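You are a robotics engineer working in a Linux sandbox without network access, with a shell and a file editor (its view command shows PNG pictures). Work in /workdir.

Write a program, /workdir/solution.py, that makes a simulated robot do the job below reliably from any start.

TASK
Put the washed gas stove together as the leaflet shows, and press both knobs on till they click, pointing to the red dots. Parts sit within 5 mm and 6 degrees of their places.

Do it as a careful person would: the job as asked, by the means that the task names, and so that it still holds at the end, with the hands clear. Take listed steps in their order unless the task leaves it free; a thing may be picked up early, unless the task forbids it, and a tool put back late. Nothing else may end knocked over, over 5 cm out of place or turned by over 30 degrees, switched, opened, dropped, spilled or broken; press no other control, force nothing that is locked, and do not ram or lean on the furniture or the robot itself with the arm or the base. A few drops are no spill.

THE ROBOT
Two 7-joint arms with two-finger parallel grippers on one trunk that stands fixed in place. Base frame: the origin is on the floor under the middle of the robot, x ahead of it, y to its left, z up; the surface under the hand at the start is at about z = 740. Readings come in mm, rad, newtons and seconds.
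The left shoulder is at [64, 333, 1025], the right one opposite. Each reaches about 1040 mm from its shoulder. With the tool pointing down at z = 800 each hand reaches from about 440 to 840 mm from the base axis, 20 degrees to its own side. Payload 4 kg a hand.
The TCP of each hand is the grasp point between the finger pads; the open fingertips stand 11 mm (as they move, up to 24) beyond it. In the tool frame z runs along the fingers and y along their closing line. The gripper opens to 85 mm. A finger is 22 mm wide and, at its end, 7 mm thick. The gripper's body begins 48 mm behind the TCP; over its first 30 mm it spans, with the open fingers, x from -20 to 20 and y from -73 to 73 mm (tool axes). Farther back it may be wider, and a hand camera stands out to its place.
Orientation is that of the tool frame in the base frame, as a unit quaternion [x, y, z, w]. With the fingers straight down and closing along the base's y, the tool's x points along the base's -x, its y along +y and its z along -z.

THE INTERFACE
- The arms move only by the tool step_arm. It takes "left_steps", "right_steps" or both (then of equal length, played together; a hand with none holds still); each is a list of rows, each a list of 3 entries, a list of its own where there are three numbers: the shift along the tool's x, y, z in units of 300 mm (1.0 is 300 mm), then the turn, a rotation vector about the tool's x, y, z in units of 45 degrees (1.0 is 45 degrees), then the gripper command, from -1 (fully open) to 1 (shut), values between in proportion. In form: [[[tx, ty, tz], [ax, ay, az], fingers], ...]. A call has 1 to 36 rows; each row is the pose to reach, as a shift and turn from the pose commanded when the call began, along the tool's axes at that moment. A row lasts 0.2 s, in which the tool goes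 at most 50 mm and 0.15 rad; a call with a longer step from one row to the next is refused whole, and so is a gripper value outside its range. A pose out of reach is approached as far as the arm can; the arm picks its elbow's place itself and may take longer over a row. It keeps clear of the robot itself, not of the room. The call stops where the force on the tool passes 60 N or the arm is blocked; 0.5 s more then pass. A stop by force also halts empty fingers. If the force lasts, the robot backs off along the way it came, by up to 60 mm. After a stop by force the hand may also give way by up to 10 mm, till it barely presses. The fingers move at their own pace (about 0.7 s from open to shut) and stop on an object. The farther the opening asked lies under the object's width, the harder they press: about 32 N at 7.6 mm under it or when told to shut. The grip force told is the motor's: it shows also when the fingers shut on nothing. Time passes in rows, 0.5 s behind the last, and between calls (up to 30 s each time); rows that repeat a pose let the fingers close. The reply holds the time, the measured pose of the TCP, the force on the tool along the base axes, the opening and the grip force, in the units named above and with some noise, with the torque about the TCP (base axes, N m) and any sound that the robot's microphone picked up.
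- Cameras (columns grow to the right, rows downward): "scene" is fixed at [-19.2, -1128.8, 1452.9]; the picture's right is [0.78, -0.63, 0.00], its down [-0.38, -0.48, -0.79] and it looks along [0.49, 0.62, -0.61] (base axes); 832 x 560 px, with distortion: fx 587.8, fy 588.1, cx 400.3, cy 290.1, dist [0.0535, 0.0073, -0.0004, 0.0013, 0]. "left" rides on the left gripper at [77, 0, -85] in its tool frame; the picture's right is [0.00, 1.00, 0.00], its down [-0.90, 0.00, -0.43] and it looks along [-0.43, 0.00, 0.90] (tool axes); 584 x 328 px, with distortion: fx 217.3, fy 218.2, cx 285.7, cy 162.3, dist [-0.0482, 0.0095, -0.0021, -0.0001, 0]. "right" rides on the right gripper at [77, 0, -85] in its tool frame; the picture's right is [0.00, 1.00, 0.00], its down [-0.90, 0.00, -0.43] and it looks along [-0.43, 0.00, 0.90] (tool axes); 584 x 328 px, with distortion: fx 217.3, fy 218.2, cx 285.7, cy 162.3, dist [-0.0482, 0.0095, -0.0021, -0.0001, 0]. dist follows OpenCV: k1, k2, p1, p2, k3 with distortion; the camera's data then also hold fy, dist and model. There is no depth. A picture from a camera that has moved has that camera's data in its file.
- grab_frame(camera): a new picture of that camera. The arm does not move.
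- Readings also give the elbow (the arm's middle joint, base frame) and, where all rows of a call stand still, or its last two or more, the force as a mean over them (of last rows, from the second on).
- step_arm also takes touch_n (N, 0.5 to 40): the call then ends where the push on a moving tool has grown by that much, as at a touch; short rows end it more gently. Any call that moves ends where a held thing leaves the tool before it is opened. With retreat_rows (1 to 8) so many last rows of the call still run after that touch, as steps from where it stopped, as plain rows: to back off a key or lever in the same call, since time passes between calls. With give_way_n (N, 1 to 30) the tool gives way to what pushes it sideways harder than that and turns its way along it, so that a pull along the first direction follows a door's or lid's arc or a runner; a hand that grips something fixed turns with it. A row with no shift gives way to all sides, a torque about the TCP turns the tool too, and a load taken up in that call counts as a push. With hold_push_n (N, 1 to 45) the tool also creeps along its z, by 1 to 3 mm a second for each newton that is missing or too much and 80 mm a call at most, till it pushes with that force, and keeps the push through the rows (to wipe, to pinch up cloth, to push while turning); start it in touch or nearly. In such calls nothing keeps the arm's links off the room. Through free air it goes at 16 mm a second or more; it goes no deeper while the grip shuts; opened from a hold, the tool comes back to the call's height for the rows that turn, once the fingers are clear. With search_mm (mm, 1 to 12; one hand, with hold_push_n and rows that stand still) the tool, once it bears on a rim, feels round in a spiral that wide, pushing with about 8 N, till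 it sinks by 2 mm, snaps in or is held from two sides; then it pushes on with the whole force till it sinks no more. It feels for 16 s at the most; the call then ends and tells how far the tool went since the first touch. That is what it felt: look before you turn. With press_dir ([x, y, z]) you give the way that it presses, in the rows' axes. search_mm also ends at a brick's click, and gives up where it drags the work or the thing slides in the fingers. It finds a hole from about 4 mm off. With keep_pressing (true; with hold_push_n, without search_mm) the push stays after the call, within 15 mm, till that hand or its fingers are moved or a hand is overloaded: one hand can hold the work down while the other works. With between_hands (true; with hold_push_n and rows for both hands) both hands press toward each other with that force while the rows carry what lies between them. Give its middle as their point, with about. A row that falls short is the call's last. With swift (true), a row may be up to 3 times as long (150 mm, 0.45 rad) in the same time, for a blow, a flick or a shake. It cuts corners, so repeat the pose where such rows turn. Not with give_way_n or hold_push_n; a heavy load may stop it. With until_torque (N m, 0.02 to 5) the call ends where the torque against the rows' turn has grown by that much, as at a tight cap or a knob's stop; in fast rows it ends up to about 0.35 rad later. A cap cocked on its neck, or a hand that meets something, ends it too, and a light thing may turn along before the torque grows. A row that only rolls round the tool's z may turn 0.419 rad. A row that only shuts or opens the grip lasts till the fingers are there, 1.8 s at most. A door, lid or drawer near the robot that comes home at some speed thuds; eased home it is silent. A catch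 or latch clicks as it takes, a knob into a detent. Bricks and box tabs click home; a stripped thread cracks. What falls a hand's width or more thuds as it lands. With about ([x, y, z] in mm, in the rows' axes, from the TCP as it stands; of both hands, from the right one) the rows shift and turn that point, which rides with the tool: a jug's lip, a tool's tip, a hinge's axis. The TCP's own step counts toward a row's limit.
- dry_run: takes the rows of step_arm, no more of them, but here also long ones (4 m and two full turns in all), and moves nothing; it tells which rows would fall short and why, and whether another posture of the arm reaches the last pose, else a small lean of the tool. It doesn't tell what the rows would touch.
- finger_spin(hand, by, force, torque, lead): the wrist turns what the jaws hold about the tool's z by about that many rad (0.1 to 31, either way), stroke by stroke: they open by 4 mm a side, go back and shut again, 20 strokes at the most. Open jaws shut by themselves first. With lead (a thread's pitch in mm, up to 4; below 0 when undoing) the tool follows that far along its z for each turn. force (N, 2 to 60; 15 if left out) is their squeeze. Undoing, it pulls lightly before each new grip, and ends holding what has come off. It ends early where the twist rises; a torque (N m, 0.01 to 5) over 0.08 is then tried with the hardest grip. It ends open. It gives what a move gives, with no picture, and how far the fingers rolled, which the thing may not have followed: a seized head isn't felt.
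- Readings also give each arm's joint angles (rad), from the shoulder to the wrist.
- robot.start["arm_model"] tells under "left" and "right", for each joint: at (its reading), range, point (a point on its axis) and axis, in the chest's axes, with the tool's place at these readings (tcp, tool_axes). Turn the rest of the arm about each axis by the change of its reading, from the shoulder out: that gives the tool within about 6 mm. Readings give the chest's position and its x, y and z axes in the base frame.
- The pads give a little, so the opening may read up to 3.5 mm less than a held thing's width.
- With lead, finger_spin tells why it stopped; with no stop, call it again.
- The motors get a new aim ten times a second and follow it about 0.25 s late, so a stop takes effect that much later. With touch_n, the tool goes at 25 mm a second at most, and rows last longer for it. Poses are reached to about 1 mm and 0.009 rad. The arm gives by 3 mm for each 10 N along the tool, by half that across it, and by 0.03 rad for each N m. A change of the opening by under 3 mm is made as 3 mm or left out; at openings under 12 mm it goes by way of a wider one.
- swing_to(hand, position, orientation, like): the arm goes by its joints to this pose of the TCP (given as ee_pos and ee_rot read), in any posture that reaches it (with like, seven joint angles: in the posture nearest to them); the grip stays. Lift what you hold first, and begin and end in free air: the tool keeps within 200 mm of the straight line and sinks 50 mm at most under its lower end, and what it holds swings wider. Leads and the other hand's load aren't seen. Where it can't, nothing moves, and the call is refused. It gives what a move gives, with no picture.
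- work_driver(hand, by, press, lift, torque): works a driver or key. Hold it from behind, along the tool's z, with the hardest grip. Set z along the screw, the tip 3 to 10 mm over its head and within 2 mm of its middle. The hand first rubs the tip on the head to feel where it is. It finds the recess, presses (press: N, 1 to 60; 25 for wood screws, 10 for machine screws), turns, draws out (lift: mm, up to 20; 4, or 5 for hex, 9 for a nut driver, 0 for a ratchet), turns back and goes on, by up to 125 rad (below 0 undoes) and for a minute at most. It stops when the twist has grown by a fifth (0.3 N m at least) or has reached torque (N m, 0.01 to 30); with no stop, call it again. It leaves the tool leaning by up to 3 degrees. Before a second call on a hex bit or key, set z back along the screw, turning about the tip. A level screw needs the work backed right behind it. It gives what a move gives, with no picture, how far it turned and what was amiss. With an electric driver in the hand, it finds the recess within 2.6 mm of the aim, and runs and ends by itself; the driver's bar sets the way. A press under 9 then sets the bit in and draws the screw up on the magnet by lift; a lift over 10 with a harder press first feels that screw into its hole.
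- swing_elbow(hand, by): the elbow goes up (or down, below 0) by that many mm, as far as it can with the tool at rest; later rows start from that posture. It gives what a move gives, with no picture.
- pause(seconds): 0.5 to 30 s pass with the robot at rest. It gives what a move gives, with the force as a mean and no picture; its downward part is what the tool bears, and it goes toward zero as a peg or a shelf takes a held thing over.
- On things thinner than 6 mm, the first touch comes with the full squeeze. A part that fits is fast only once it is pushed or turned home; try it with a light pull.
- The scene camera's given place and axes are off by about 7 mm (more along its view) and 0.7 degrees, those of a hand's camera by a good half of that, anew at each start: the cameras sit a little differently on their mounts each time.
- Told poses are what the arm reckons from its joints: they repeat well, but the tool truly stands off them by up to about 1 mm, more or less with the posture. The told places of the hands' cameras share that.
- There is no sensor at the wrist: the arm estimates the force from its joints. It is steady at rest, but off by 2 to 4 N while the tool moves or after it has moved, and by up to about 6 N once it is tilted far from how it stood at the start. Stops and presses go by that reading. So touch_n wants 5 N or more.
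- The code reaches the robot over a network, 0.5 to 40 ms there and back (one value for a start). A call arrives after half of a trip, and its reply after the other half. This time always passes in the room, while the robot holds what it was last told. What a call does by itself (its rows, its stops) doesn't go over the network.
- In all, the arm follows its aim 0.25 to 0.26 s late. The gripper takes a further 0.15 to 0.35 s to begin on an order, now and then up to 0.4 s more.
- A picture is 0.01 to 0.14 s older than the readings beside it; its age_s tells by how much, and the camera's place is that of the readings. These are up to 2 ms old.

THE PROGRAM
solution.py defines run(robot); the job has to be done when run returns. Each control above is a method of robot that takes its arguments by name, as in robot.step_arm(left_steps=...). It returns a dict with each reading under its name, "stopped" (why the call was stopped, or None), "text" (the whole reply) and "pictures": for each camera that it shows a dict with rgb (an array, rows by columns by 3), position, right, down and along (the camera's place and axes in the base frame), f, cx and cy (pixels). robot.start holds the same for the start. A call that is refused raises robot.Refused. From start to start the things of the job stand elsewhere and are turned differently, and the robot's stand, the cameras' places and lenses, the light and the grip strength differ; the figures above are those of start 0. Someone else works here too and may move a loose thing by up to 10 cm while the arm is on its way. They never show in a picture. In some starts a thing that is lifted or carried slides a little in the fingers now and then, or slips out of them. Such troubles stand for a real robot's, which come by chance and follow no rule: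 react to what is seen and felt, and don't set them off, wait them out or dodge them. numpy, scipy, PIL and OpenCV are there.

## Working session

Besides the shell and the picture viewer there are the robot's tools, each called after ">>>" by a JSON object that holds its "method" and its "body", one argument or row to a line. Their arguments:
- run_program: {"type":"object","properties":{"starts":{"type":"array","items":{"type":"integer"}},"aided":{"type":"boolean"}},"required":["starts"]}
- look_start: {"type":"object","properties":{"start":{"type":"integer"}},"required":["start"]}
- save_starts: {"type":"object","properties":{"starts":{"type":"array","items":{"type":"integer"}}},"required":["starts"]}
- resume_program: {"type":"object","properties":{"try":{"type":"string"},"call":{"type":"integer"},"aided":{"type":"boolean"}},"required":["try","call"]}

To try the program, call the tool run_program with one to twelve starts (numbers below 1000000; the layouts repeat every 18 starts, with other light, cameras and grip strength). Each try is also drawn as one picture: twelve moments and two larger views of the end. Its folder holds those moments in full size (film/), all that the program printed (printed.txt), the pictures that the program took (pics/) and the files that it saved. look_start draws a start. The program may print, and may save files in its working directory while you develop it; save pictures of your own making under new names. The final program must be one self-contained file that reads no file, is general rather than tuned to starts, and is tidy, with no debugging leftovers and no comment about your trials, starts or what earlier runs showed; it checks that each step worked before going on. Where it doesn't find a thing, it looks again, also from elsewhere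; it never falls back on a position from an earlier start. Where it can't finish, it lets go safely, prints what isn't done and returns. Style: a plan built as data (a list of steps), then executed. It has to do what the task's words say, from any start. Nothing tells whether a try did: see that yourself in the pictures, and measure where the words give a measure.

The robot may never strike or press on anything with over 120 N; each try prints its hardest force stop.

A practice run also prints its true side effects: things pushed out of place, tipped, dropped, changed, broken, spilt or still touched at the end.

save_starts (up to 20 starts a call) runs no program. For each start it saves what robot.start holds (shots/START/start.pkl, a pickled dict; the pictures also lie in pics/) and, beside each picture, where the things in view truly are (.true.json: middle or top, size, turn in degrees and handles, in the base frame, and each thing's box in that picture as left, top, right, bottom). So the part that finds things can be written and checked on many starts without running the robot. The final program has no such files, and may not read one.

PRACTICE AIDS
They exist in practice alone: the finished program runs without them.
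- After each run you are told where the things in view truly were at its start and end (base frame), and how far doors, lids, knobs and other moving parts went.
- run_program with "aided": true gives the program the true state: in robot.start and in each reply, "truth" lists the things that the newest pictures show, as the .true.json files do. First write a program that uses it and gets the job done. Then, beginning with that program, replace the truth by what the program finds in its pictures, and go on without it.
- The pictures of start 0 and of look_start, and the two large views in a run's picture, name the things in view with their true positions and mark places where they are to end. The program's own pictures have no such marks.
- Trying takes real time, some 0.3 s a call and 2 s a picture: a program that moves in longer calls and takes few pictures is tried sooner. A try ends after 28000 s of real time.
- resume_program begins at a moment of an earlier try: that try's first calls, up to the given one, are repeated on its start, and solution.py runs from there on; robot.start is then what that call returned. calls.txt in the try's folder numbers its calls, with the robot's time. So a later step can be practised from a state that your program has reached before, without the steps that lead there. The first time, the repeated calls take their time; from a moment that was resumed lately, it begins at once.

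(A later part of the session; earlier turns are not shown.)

```bash
cd /workdir; ls; ls dev runs shots/0; cat dev/base.py; cat dev/geo.py
```

```text
dev
pics
runs
shots
solution.py
start0
dev:
ba.py
base.py
cal0.npy
cal1.npy
e1.py
e2.py
e3.py
e4.py
e5.py
e6.py
e7.py
e8.py
geo.py
mont.py
t.py

runs:
002_start8
003_start0
004_start0
005_start0
006_start0
007_start0
008_start0
009_start0
010_start0

shots/0:
pics
start.pkl
import numpy as np, cv2, pickle, json, time
from scipy.spatial.transform import Rotation as Rot

def down(yaw=0.0, pitch=0.0, roll=0.0):
    """fingers down; yaw about base z; pitch>0 tips the fingers forward (away from camera side)"""
    R0 = np.array([[-1,0,0],[0,1,0],[0,0,-1.]])
    return Rot.from_euler('z',yaw,degrees=True).as_matrix() @ Rot.from_euler('y',-pitch,degrees=True).as_matrix() @ Rot.from_euler('x',roll,degrees=True).as_matrix() @ R0

def gcmd(mm): return float(np.clip(1-2*mm/85.0,-1,1))

class Bot:
    def __init__(s, robot):
        s.r=robot; s.last=robot.start; s.g={'left':-1.,'right':-1.}; s.n=0
        for h in s.g:
            if s.last[h+'_grasp_force']>5: s.g[h]=1.
            else: s.g[h]=gcmd(s.last[h+'_finger_gap'])
    def pose(s,h):
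        return np.array(s.last[h+'_ee_pos'],float), Rot.from_quat(s.last[h+'_ee_rot']).as_matrix()
    def rows(s,h,p,R,g=None,v=45,w=0.14,hold=0):
        p0,R0=s.pose(h)
        if p is None: p=p0
        if R is None: R=R0
        d=R0.T@(np.array(p,float)-p0); a=Rot.from_matrix(R0.T@R).as_rotvec()
        n=int(max(1,np.ceil(np.linalg.norm(d)/v),np.ceil(np.linalg.norm(a)/w)))
        if g is not None: s.g[h]=gcmd(g)
        return [[list(d*min(k,n)/n/300),list(a*min(k,n)/n/(np.pi/4)),s.g[h]] for k in range(1,n+1+hold)]
    def move(s,h,p=None,R=None,g=None,v=45,w=0.14,hold=0,show=True,**kw):
        rows=s.rows(h,p,R,g,v,w,hold)
        while len(rows)>36:
            s.last=s.r.step_arm(**{h+'_steps':rows[:36]},**kw)
            if s.last['stopped']: break
            rows=s.rows(h,p,R,g,v,w,hold)
        else:
            s.last=s.r.step_arm(**{h+'_steps':rows},**kw)
        if show: s.show(h,p)
        return s.last
    def show(s,h,p=None):
        L=s.last
        print(h,'t',L['t'],'aim',None if p is None else np.round(p,1),'at',L[h+'_ee_pos'],'F',L[h+'_force'],'T',L[h+'_torque'],'gap',L[h+'_finger_gap'],L[h+'_grasp_force'],[l[:150] for l in L['text'].split('\n') if not l.startswith(('left','right','t:','chest','head'))])
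    def snap(s,cam,name=None):
        r=s.r.grab_frame(camera=cam)
        p=r['pictures'][cam]
        name=name or '%s_%02d'%(cam,s.n); s.n+=1
        d=dict(p); d['state']={k:v for k,v in s.last.items() if k not in('pictures','arm_model')}; d['truth']=r.get('truth')
        pickle.dump(d,open(name+'.pkl','wb'))
        return p
    def look(s,h,cam_pos,R,name=None,**kw):
        p=np.array(cam_pos,float)-R@np.array([77,0,-85.])
        s.move(h,p,R,show=False,**kw)
        s.last=s.r.pause(seconds=0.6)
        if np.linalg.norm(s.pose(h)[0]-p)>3: print('short',name,p,s.pose(h)[0])
        return s.snap(h,name)

def aim(b,h,target,dist,yaw,pitch,name,off=12):
    R=down(yaw,pitch)
    a=np.radians(25.5-off)
    ray=R@np.array([-np.sin(a),0,np.cos(a)])
    cam=np.array(target,float)-dist*ray
    return b.look(h,cam,R,name)
def truth(b,name,side):
    for t in b.last['truth'] if isinstance(b.last['truth'],list) else b.last['truth']['things']:
        if name in t['name'] and (t['centre'][1]>-350)==(side=='left'): return t
import numpy as np, cv2, pickle, glob
from scipy.spatial.transform import Rotation as Rot
from scipy.optimize import least_squares
from PIL import Image
def load(f): return pickle.load(open(f,'rb'))
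class Cam:
    def __init__(s,p,cal=None):
        s.p=p; s.rgb=p['rgb']
        R=np.array([p['right'],p['down'],p['along']],float).T
        u,_,vt=np.linalg.svd(R); s.R0=u@vt; s.c0=np.array(p['position'],float)
        s.set(cal)
        s.K=np.array([[p['f'],0,p['cx']],[0,p['fy'],p['cy']],[0,0,1]]); s.d=np.array(p['dist'],float)
    def set(s,cal):
        if cal is None: cal=np.zeros(6)
        s.c=s.c0+s.R0@cal[:3]; s.R=s.R0@Rot.from_rotvec(cal[3:6]).as_matrix()
    def proj(s,X):
        Y=(np.asarray(X,float)-s.c)@s.R
        x=Y[...,0]/Y[...,2]; y=Y[...,1]/Y[...,2]; r2=x*x+y*y
        k1,k2,p1,p2,k3=s.d; f=1+r2*(k1+r2*(k2+r2*k3))
        xd=x*f+2*p1*x*y+p2*(r2+2*x*x); yd=y*f+p1*(r2+2*y*y)+2*p2*x*y
        return np.stack([xd*s.K[0,0]+s.K[0,2],yd*s.K[1,1]+s.K[1,2]],-1)
    def ray(s,uv):
        uv=np.asarray(uv,float)
        n=cv2.undistortPointsIter(uv.reshape(-1,1,2),s.K,s.d,None,None,(3,30,1e-9)).reshape(uv.shape)
        return np.concatenate([n,np.ones(n.shape[:-1]+(1,))],-1)@s.R.T
    def onz(s,uv,z):
        r=s.ray(uv); return s.c+r*((z-s.c[2])/r[...,2:3])
    def ortho(s,x,y,z,half,res=0.25):
        g=np.arange(-half,half,res)
        X=np.stack(np.broadcast_arrays(x-g[:,None],y-g[None,:],z),-1)
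        uv=s.proj(X).astype(np.float32)
        return cv2.remap(s.rgb,uv[...,0],uv[...,1],cv2.INTER_CUBIC)
def tri(cams,uvs):
    A=np.zeros((3,3));b=np.zeros(3)
    for c,uv in zip(cams,uvs):
        r=c.ray(np.array(uv,float)); r/=np.linalg.norm(r); M=np.eye(3)-np.outer(r,r); A+=M; b+=M@c.c
    return np.linalg.solve(A,b)
def circle(c,r,n=90):
    a=np.linspace(0,2*np.pi,n); return np.array(c,float)+np.stack([r*np.cos(a),r*np.sin(a),0*a],-1)
def crop(cam,centre,half,sc,curves=(),gain=1.0,gamma=1.0,flip=True):
    u,v=cam.proj(np.array(centre,float)); u0=int(u-half);v0=int(v-half)
    M=np.array([[sc,0,-(u0)*sc],[0,sc,-v0*sc]],float)
    im=cv2.warpAffine(cam.rgb,M,(2*half*sc,2*half*sc),flags=cv2.INTER_CUBIC)
    im=np.clip(255*(im/255.*gain)**gamma,0,255).astype(np.uint8)
    cols=[(255,0,0),(0,255,0),(255,0,255),(0,255,255),(255,255,0)]
    for k,C in enumerate(curves):
        q=(cam.proj(C)-[u0,v0])*sc
        for p in q: cv2.circle(im,(int(round(p[0])),int(round(p[1]))),1,cols[k%5],-1)
    return np.ascontiguousarray(im[::-1,::-1]) if flip else im
def sheet(ims,cols,out='/workdir/pics/a.png'):
    h=max(i.shape[0] for i in ims);w=max(i.shape[1] for i in ims)
    W=np.zeros(((len(ims)+cols-1)//cols*h,cols*w,3),np.uint8)
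    for k,im in enumerate(ims): W[k//cols*h:k//cols*h+im.shape[0],k%cols*w:k%cols*w+im.shape[1]]=im
    Image.fromarray(W).save(out)
from scipy.ndimage import map_coordinates, gaussian_filter
def edges(cam,X,T,rad,pol=0,thr=3):
    if not hasattr(cam,'g'): cam.g=gaussian_filter(cam.rgb.astype(np.float32).mean(2),0.6)
    p=cam.proj(X); t=cam.proj(X+0.2*T)-p; t/=np.linalg.norm(t,axis=1)[:,None]+1e-9
    n=np.stack([t[:,1],-t[:,0]],1)
    s=np.arange(-rad-1,rad+1.01,0.25)
    q=p[:,None]+s[None,:,None]*n[:,None]
    v=map_coordinates(cam.g,[q[...,1],q[...,0]],order=3,mode='nearest')
    g=v[:,4:]-v[:,:-4]; s=s[2:-2]
    g=np.abs(g) if pol==0 else g*pol
    k=np.argmax(g[:,1:-1],1)+1; i=np.arange(len(p))
    a,b,c=g[i,k-1],g[i,k],g[i,k+1]
    ok=(b>=a)&(b>=c)&(b>thr)&(p[:,0]>3)&(p[:,1]>3)&(p[:,0]<580)&(p[:,1]<324)
    o=s[k]+0.25*0.5*(a-c)/np.minimum(a-2*b+c,-1e-6)
    return p+o[:,None]*n,n,ok
def ring(c,r,a0=0,a1=360,n=60):
    a=np.radians(np.linspace(a0,a1,n,endpoint=False)); u=np.stack([np.cos(a),np.sin(a),0*a],-1)
    return np.array(c,float)+r*u, np.stack([-u[:,1],u[:,0],0*a],-1)
def seg(a,b,n=20):
    a=np.array(a,float);b=np.array(b,float); t=np.linspace(0.08,0.92,n)[:,None]
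    return a+t*(b-a), np.tile((b-a)/np.linalg.norm(b-a),(n,1))
def fit(model,x0,cams,rads=(4,2.5,1.5,1.5),thr=3):
    x=np.array(x0,float)
    for rad in rads:
        E=[[edges(c,X,T,rad,pol,thr) for X,T,pol in model(x,c)] for c in cams]
        def res(x):
            return np.concatenate([(np.sum((c.proj(X)-e[0])*e[1],1))[e[2]] for c,Ec in zip(cams,E) for (X,T,pol),e in zip(model(x,c),Ec)]+[1e-3*(x-x0)])
        s=least_squares(res,x,loss='cauchy',f_scale=0.3); x=s.x
    return x,np.median(np.abs(s.fun)),len(s.fun)
```

```bash
cd /workdir; cat dev/e5.py; cat dev/e8.py; cat dev/mont.py; ls shots/0/pics; cat shots/0/pics/*right*.true.json | head -120
```

```text
def tip(g): return 24.3-57*(1-np.cos(np.arcsin((g/2-5)/57)))
def u(a): return np.array([np.cos(np.radians(a)),np.sin(np.radians(a)),0])
Z=np.array([0,0,1.])
def pick(b,p,R,g,w,name):
    h='right'; p=np.array(p,float); t=p-R[:,2]*tip(w)
    cur=b.pose(h)[0]
    b.move(h,[cur[0],cur[1],960],show=False)
    b.move(h,[t[0],t[1],960] if np.hypot(t[0]-64,t[1]+333)<680 else t-R[:,2]*200,R,g=g,show=False)
    b.move(h,t-R[:,2]*50,R,hold=2,show=False); b.snap(h,name+'_pre')
    b.move(h,t,R,v=10,hold=1)
    b.move(h,None,None,g=0,hold=5); b.snap(h,name+'_grip')
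    b.move(h,t+Z*40,R,v=10,hold=3); b.snap(h,name+'_lift')
    b.move(h,[500,t[1]*0.9-35,930],R,v=25,show=False)
def show(b,R,name):
    h='right'
    b.move(h,[450,-250,950],R,v=30,hold=3); b.snap('left',name+'_side'); b.snap(h,name+'_held')
def place(b,p,R,w,g,name):
    h='right'; p=np.array(p,float); t=p-R[:,2]*tip(w)
    b.move(h,[t[0],t[1],950],R,v=30,show=False)
    b.move(h,t+Z*22,R,v=20,hold=3); b.snap(h,name+'_over'); b.snap('left',name+'_overL')
    b.move(h,t-Z*4,R,v=4,touch_n=6); b.snap(h,name+'_down')
    b.move(h,None,None,g=g,hold=4)
    b.move(h,t+Z*60,R,v=15,hold=3,show=False); b.snap(h,name+'_done');  b.snap('left',name+'_doneL')
def run(robot):
    b=Bot(robot)
    R=down(-90,60)
    b.move('left',[450,0,1050],down(-45,30)); b.move('left',[450,-40,975],R)
    SL=np.array([475,-217,814.]); SR=np.array([475,-467,814.])
    # drip trays
    pick(b,np.array([383,-742,747])+61.3*u(90),down(0),18,1,'dripR'); show(b,down(0),'dripR')
    place(b,SR+61.3*u(90)+3*Z,down(0),1,14,'dripR')
    b.move('left',[450,250,1050],down(0,0))
    pick(b,np.array([419,16,747])+61.3*u(-90),down(0),18,1,'dripL')
    b.move('right',[450,-280,950],down(0)); b.move('left',[450,0,1050],down(-45,30)); b.move('left',[450,-40,975],R)
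    place(b,SL+61.3*u(-90)+3*Z,down(0),1,14,'dripL')
    pick(b,[509,-861,758],down(-30,8),75,57,'headB'); show(b,down(0,8),'headB')
    place(b,SL+Z*(12+4),down(0,8),57,70,'headB')
    pick(b,[400,-877,748],down(-30,0),75,59,'capB'); show(b,down(0,0),'capB')
    place(b,SL+Z*(12+16),down(0,0),59,72,'capB')
    pick(b,np.array([567,-714,778])+49*u(58),down(58),24,4,'suppR'); show(b,down(45),'suppR')
    place(b,SR+49*u(45)+Z*34,down(45),4,20,'suppR')
def tip(g): return 24.3-57*(1-np.cos(np.arcsin((g/2-5)/57)))
def u(a): return np.array([np.cos(np.radians(a)),np.sin(np.radians(a)),0])
Z=np.array([0,0,1.])
def pick(b,p,R,g,w,name):
    h='right'; p=np.array(p,float); t=p-R[:,2]*tip(w)
    cur=b.pose(h)[0]
    b.move(h,[cur[0],cur[1],960],show=False)
    b.move(h,[t[0],t[1],960] if np.hypot(t[0]-64,t[1]+333)<680 else t-R[:,2]*200,R,g=g,show=False)
    b.move(h,t-R[:,2]*50,R,hold=2,show=False); b.snap(h,name+'_pre')
    b.move(h,t,R,v=10,hold=1)
    b.move(h,None,None,g=0,hold=5); b.snap(h,name+'_grip')
    b.move(h,t+Z*40,R,v=10,hold=3); b.snap(h,name+'_lift')
    b.move(h,[500,t[1]*0.9-35,930],R,v=25,show=False)
def show(b,R,name):
    h='right'
    b.move(h,[450,-250,950],R,v=30,hold=3); b.snap('left',name+'_side'); b.snap(h,name+'_held')
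def place(b,p,R,w,g,name):
    h='right'; p=np.array(p,float); t=p-R[:,2]*tip(w)
    b.move(h,[t[0],t[1],950],R,v=30,show=False)
    b.move(h,t+Z*22,R,v=20,hold=3); b.snap(h,name+'_over'); b.snap('left',name+'_overL')
    b.move(h,t-Z*4,R,v=4,touch_n=6); b.snap(h,name+'_down')
    b.move(h,None,None,g=g,hold=4)
    b.move(h,t+Z*60,R,v=15,hold=3,show=False); b.snap(h,name+'_done');  b.snap('left',name+'_doneL')

def kt(b):
    print([(t['centre'],t['yaw'],t['tilt']) for t in b.r.grab_frame(camera='right')['truth'] if 'knob' in t['name']])

def run(robot):
    b=Bot(robot); h='right'
    p=np.array([352.4,-386.4,853.7])
    for d,yaw in (((1,0),0),((1.5,0),0),((2,0),0),((3,0),0),((0,1),0),((0,1.5),0),((0,2),0),((0,-1.5),0),((-1.5,0),0),((0,0),8),((0,0),20),((0,0),60)):
        q=p+[*d,0]; R=down(yaw)
        b.move(h,q+22*Z,R,v=20,hold=1,show=False); b.move(h,q+19*Z,R,v=20,hold=1,show=False); a=b.pose(h)[0]
        b.move(h,q+1*Z,R,v=3,touch_n=6,show=False); print(d,yaw,(a-p).round(1),(b.pose(h)[0]-p).round(1),b.last['right_force'],bool(b.last['stopped']))
        b.move(h,b.pose(h)[0]+[0,0,20],R,v=10,show=False)
    kt(b)
    q=p+[2.5,2,0]; R=down(0)
    b.move(h,q+22*Z,R,v=20,hold=1,show=False)
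    b.move(h,q+1*Z,R,v=3,touch_n=6)
    b.last=robot.step_arm(right_steps=[[[0,0,0],[0,0,0],1]]*5,hold_push_n=10,search_mm=5); print(b.last['text']); kt(b)
    b.last=robot.step_arm(right_steps=[[[0,0,0],[0,0,0],1]]*10,hold_push_n=28); print(b.last['text']); print(b.last.keys()); kt(b)
import sys,pickle,numpy as np,cv2
from PIL import Image
# mont.py out cols scale rot files...
out,cols,sc,rot=sys.argv[1],int(sys.argv[2]),float(sys.argv[3]),int(sys.argv[4])
ims=[]
for f in sys.argv[5:]:
    im=pickle.load(open(f,'rb'))['rgb'] if f.endswith('pkl') else np.array(Image.open(f).convert('RGB'))
    if rot: im=im[::-1,::-1]
    im=cv2.resize(np.ascontiguousarray(im),None,fx=sc,fy=sc,interpolation=cv2.INTER_CUBIC)
    cv2.putText(im,f.split('/')[-1][:-4],(4,14),0,0.5,(255,0,255),1)
    ims.append(im)
h=max(i.shape[0] for i in ims);w=max(i.shape[1] for i in ims)
rows=(len(ims)+cols-1)//cols
W=np.zeros((rows*h,cols*w,3),np.uint8)
for k,im in enumerate(ims): W[k//cols*h:k//cols*h+im.shape[0],k%cols*w:k%cols*w+im.shape[1]]=im
Image.fromarray(W).save(out)
000_left.json
000_left.png
000_left.true.json
000_right.json
000_right.png
000_right.true.json
000_scene.json
000_scene.png
000_scene.true.json
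{"time_s": 0.0, "things": [{"name": "gas stove", "centre": [450.0, -350.0, 784.0], "size": [479.0, 260.0, 89.0], "yaw": -90.0, "tilt": 0, "foot_top_z": [740.0, 829.0], "box": [287, 44, 587, 198]}, {"name": "drip tray", "centre": [383.0, -742.0, 750.0], "size": [124.0, 124.0, 13.0], "yaw": -32.0, "tilt": 0, "foot_top_z": [744.0, 757.0], "box": [165, 46, 236, 121]}, {"name": "large burner head", "centre": [509.0, -861.0, 757.0], "size": [57.0, 57.0, 26.0], "yaw": -32.0, "tilt": 0, "foot_top_z": [744.0, 770.0], "box": [134, 140, 165, 168]}, {"name": "large brass burner cap", "centre": [400.0, -877.0, 754.0], "size": [59.0, 59.0, 20.0], "yaw": -32.0, "tilt": 0, "foot_top_z": [744.0, 763.0], "box": [112, 78, 147, 113]}, {"name": "pan support", "centre": [567.0, -714.0, 770.0], "size": [160.0, 160.0, 52.0], "yaw": -32.0, "tilt": 0, "foot_top_z": [744.0, 796.0], "box": [184, 145, 262, 216]}, {"name": "drip tray", "centre": [419.0, 16.0, 750.0], "size": [124.0, 124.0, 13.0], "yaw": -46.0, "tilt": 0, "foot_top_z": [744.0, 757.0], "box": [560, 88, 587, 141]}, {"name": "small burner head", "centre": [517.0, 159.0, 757.0], "size": [46.0, 46.0, 26.0], "yaw": -46.0, "tilt": 0, "foot_top_z": [744.0, 770.0]}, {"name": "small brass burner cap", "centre": [407.0, 152.0, 754.0], "size": [48.0, 48.0, 20.0], "yaw": -46.0, "tilt": 0, "foot_top_z": [744.0, 763.0]}, {"name": "pan support", "centre": [605.0, 28.0, 770.0], "size": [160.0, 160.0, 52.0], "yaw": -46.0, "tilt": 0, "foot_top_z": [744.0, 796.0], "box": [512, 161, 586, 223]}, {"name": "stove knob", "centre": [612.0, -842.0, 756.0], "size": [36.0, 36.0, 24.0], "yaw": -52.0, "tilt": 0, "foot_top_z": [744.0, 768.0], "box": [164, 186, 183, 205]}, {"name": "stove knob", "centre": [623.0, 162.0, 756.0], "size": [36.0, 36.0, 24.0], "yaw": -116.0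, "tilt": 0, "foot_top_z": [744.0, 768.0]}, {"name": "blue tray", "centre": [494.0, -777.0, 745.0], "size": [270.0, 360.0, 11.0], "yaw": -77.0, "tilt": 0, "foot_top_z": [740.0, 751.0], "box": [87, 27, 279, 219]}, {"name": "light blue tray", "centre": [521.0, 74.0, 745.0], "size": [270.0, 360.0, 11.0], "yaw": -91.0, "tilt": 0, "foot_top_z": [740.0, 751.0], "box": [495, 101, 586, 223]}]}
```

View /workdir/start0/pics/000_scene.png

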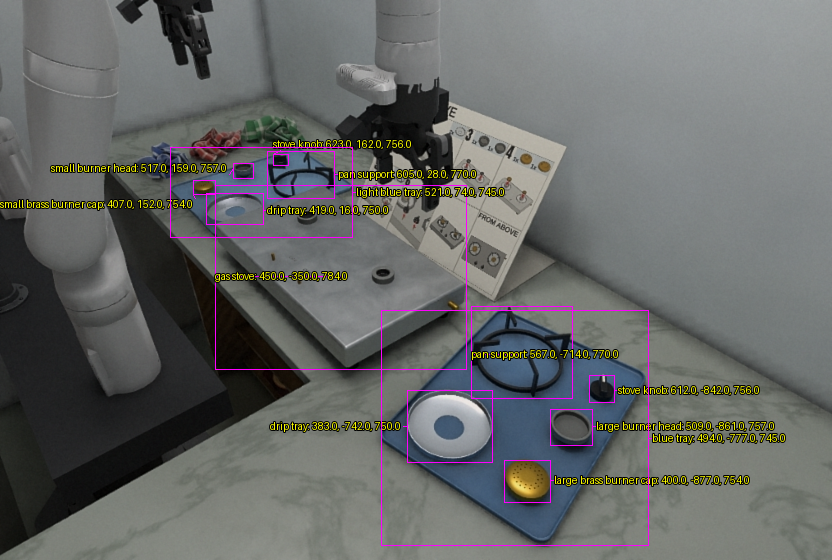

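```bash
cd /workdir; python dev/mont.py pics/a.png 3 1 1 $(for i in 0 1 2 3 4 5 6 7 8 9 10 11; do echo shots/$i/pics/000_right.png; done); ls runs/007_start0 runs/006_start0 | head -150
```

```text
runs/006_start0:
Lknob0.pkl
Lknob1.pkl
Lknob2.pkl
Lknob3.pkl
Lknob4.pkl
cal0.pkl
cal1.pkl
cal2.pkl
cal3.pkl
cal4.pkl
cal5.pkl
cal6.pkl
cal7.pkl
cal8.pkl
calls.txt
capA.pkl
capB.pkl
capLA.pkl
capLB.pkl
capS.pkl
dripA.pkl
dripB.pkl
dripLA.pkl
dripLB.pkl
film
film.png
fing0.pkl
fing10.pkl
fing25.pkl
fing40.pkl
fing55.pkl
fing70.pkl
fing85.pkl
headA.pkl
headB.pkl
headLA.pkl
headLB.pkl
headLS.pkl
headS.pkl
knobA.pkl
knobLA.pkl
pics
printed.txt
sockL.pkl
sockL3.pkl
sockR.pkl
sockR2.pkl
solution.py
stemL.pkl
stemL3.pkl
stemR.pkl
stemR2.pkl
suppA.pkl
suppB.pkl
suppLA.pkl
suppLB.pkl
suppS.pkl

runs/007_start0:
calls.txt
capB_done.pkl
capB_doneL.pkl
capB_down.pkl
capB_grip.pkl
capB_held.pkl
capB_lift.pkl
capB_over.pkl
capB_overL.pkl
capB_pre.pkl
capB_side.pkl
dripL_done.pkl
dripL_doneL.pkl
dripL_down.pkl
dripL_grip.pkl
dripL_lift.pkl
dripL_over.pkl
dripL_overL.pkl
dripL_pre.pkl
dripR_done.pkl
dripR_doneL.pkl
dripR_down.pkl
dripR_grip.pkl
dripR_held.pkl
dripR_lift.pkl
dripR_over.pkl
dripR_overL.pkl
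dripR_pre.pkl
dripR_side.pkl
film
film.png
headB_done.pkl
headB_doneL.pkl
headB_down.pkl
headB_grip.pkl
headB_held.pkl
headB_lift.pkl
headB_over.pkl
headB_overL.pkl
headB_pre.pkl
headB_side.pkl
pics
printed.txt
solution.py
suppR_done.pkl
suppR_doneL.pkl
suppR_down.pkl
suppR_grip.pkl
suppR_held.pkl
suppR_lift.pkl
suppR_over.pkl
suppR_overL.pkl
suppR_pre.pkl
suppR_side.pkl
```

View /workdir/pics/a.png

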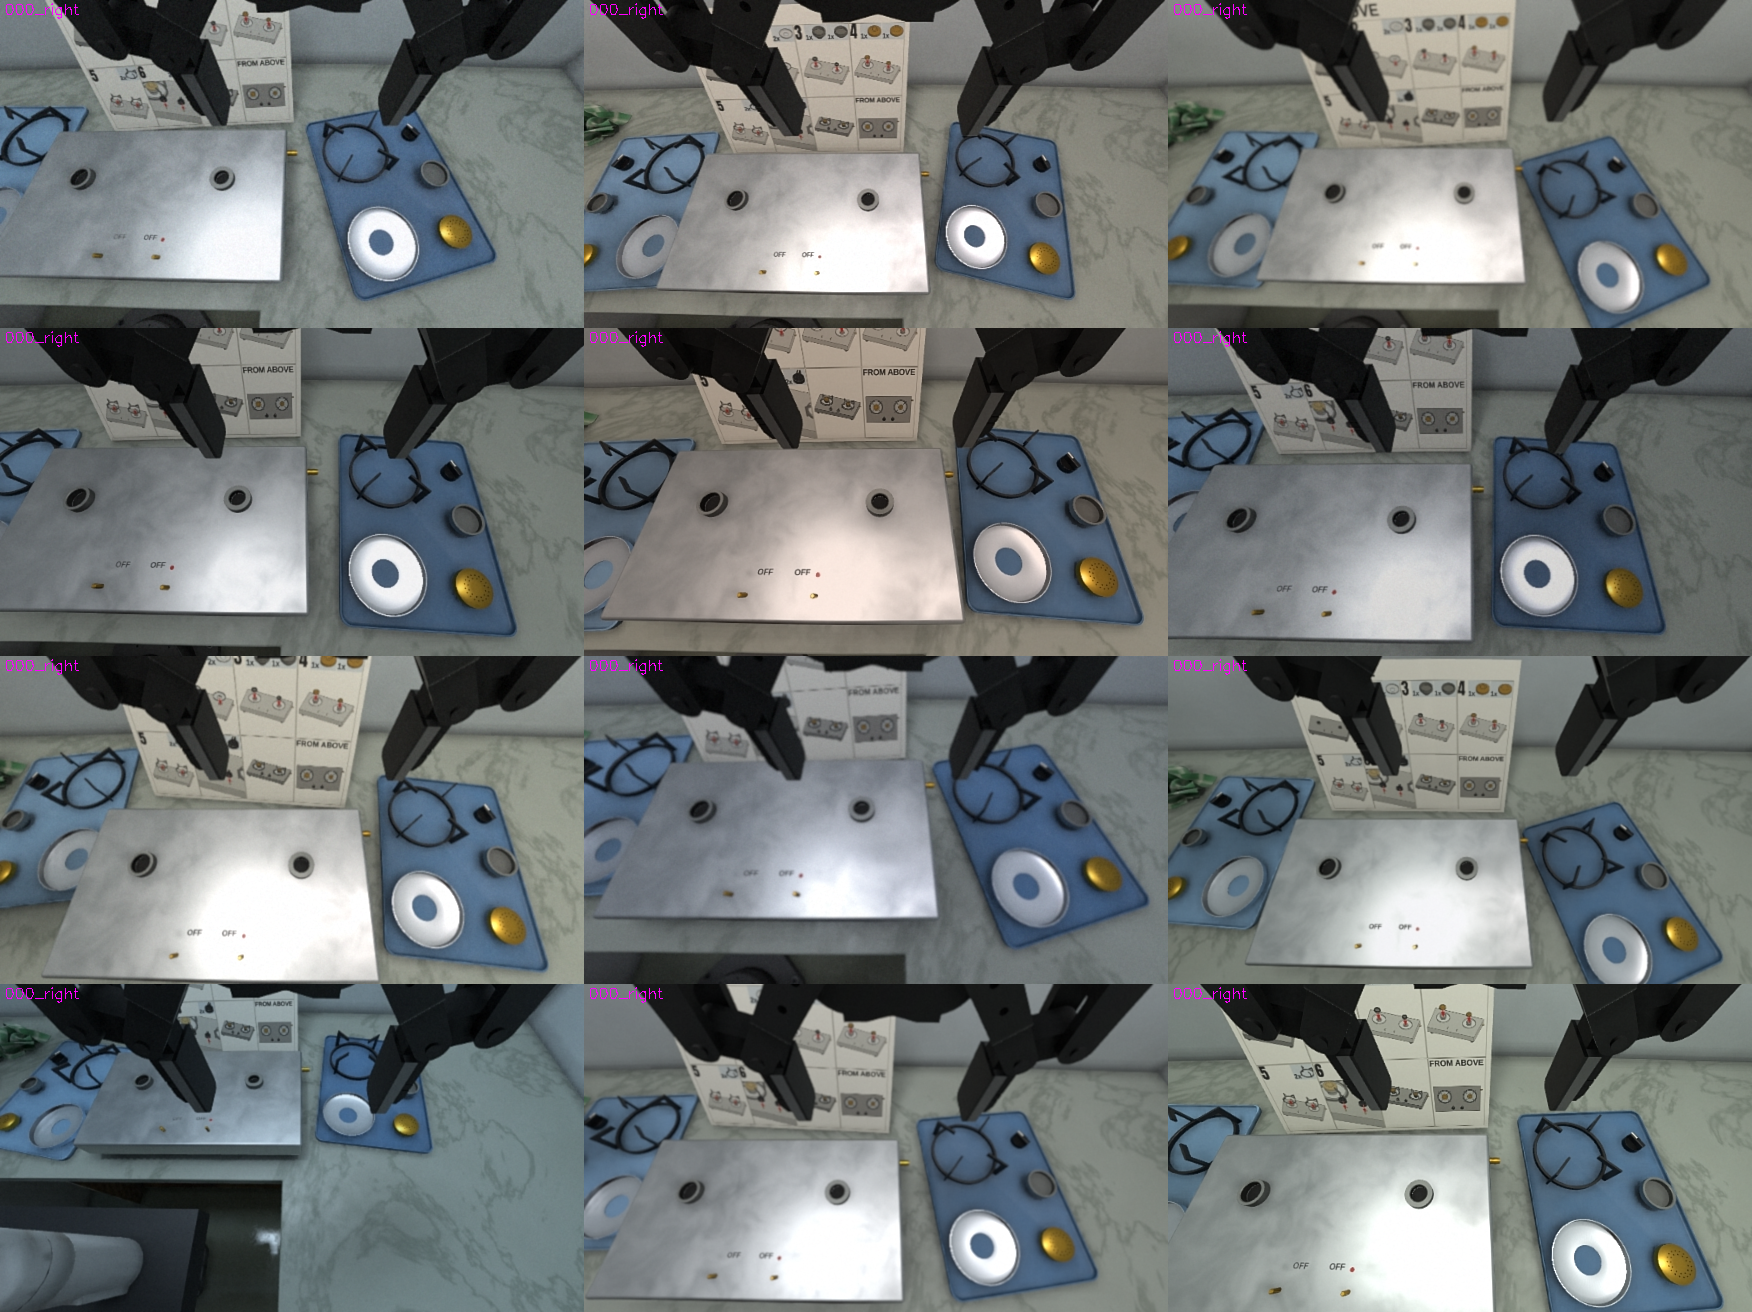

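```bash
cd /workdir; R=runs/007_start0; python dev/mont.py pics/a.png 3 1 1 $R/dripR_pre.pkl $R/dripR_over.pkl $R/dripR_done.pkl $R/headB_pre.pkl $R/headB_over.pkl $R/headB_done.pkl $R/capB_pre.pkl $R/capB_over.pkl $R/capB_done.pkl $R/suppR_pre.pkl $R/suppR_over.pkl $R/suppR_done.pkl; ls runs/008_start0 runs/009_start0
```

```text
runs/008_start0:
calls.txt
capB_done.pkl
capB_doneL.pkl
capB_down.pkl
capB_grip.pkl
capB_held.pkl
capB_lift.pkl
capB_over.pkl
capB_overL.pkl
capB_pre.pkl
capB_side.pkl
capB_under.pkl
film
film.png
knobR_done.pkl
knobR_doneL.pkl
knobR_down.pkl
knobR_grip.pkl
knobR_lift.pkl
knobR_over.pkl
knobR_overL.pkl
knobR_pre.pkl
knobR_top.pkl
knob_under.pkl
pics
printed.txt
solution.py

runs/009_start0:
calls.txt
film
film.png
kdown.pkl
kgrip.pkl
kover.pkl
kover2.pkl
pics
printed.txt
solution.py
```

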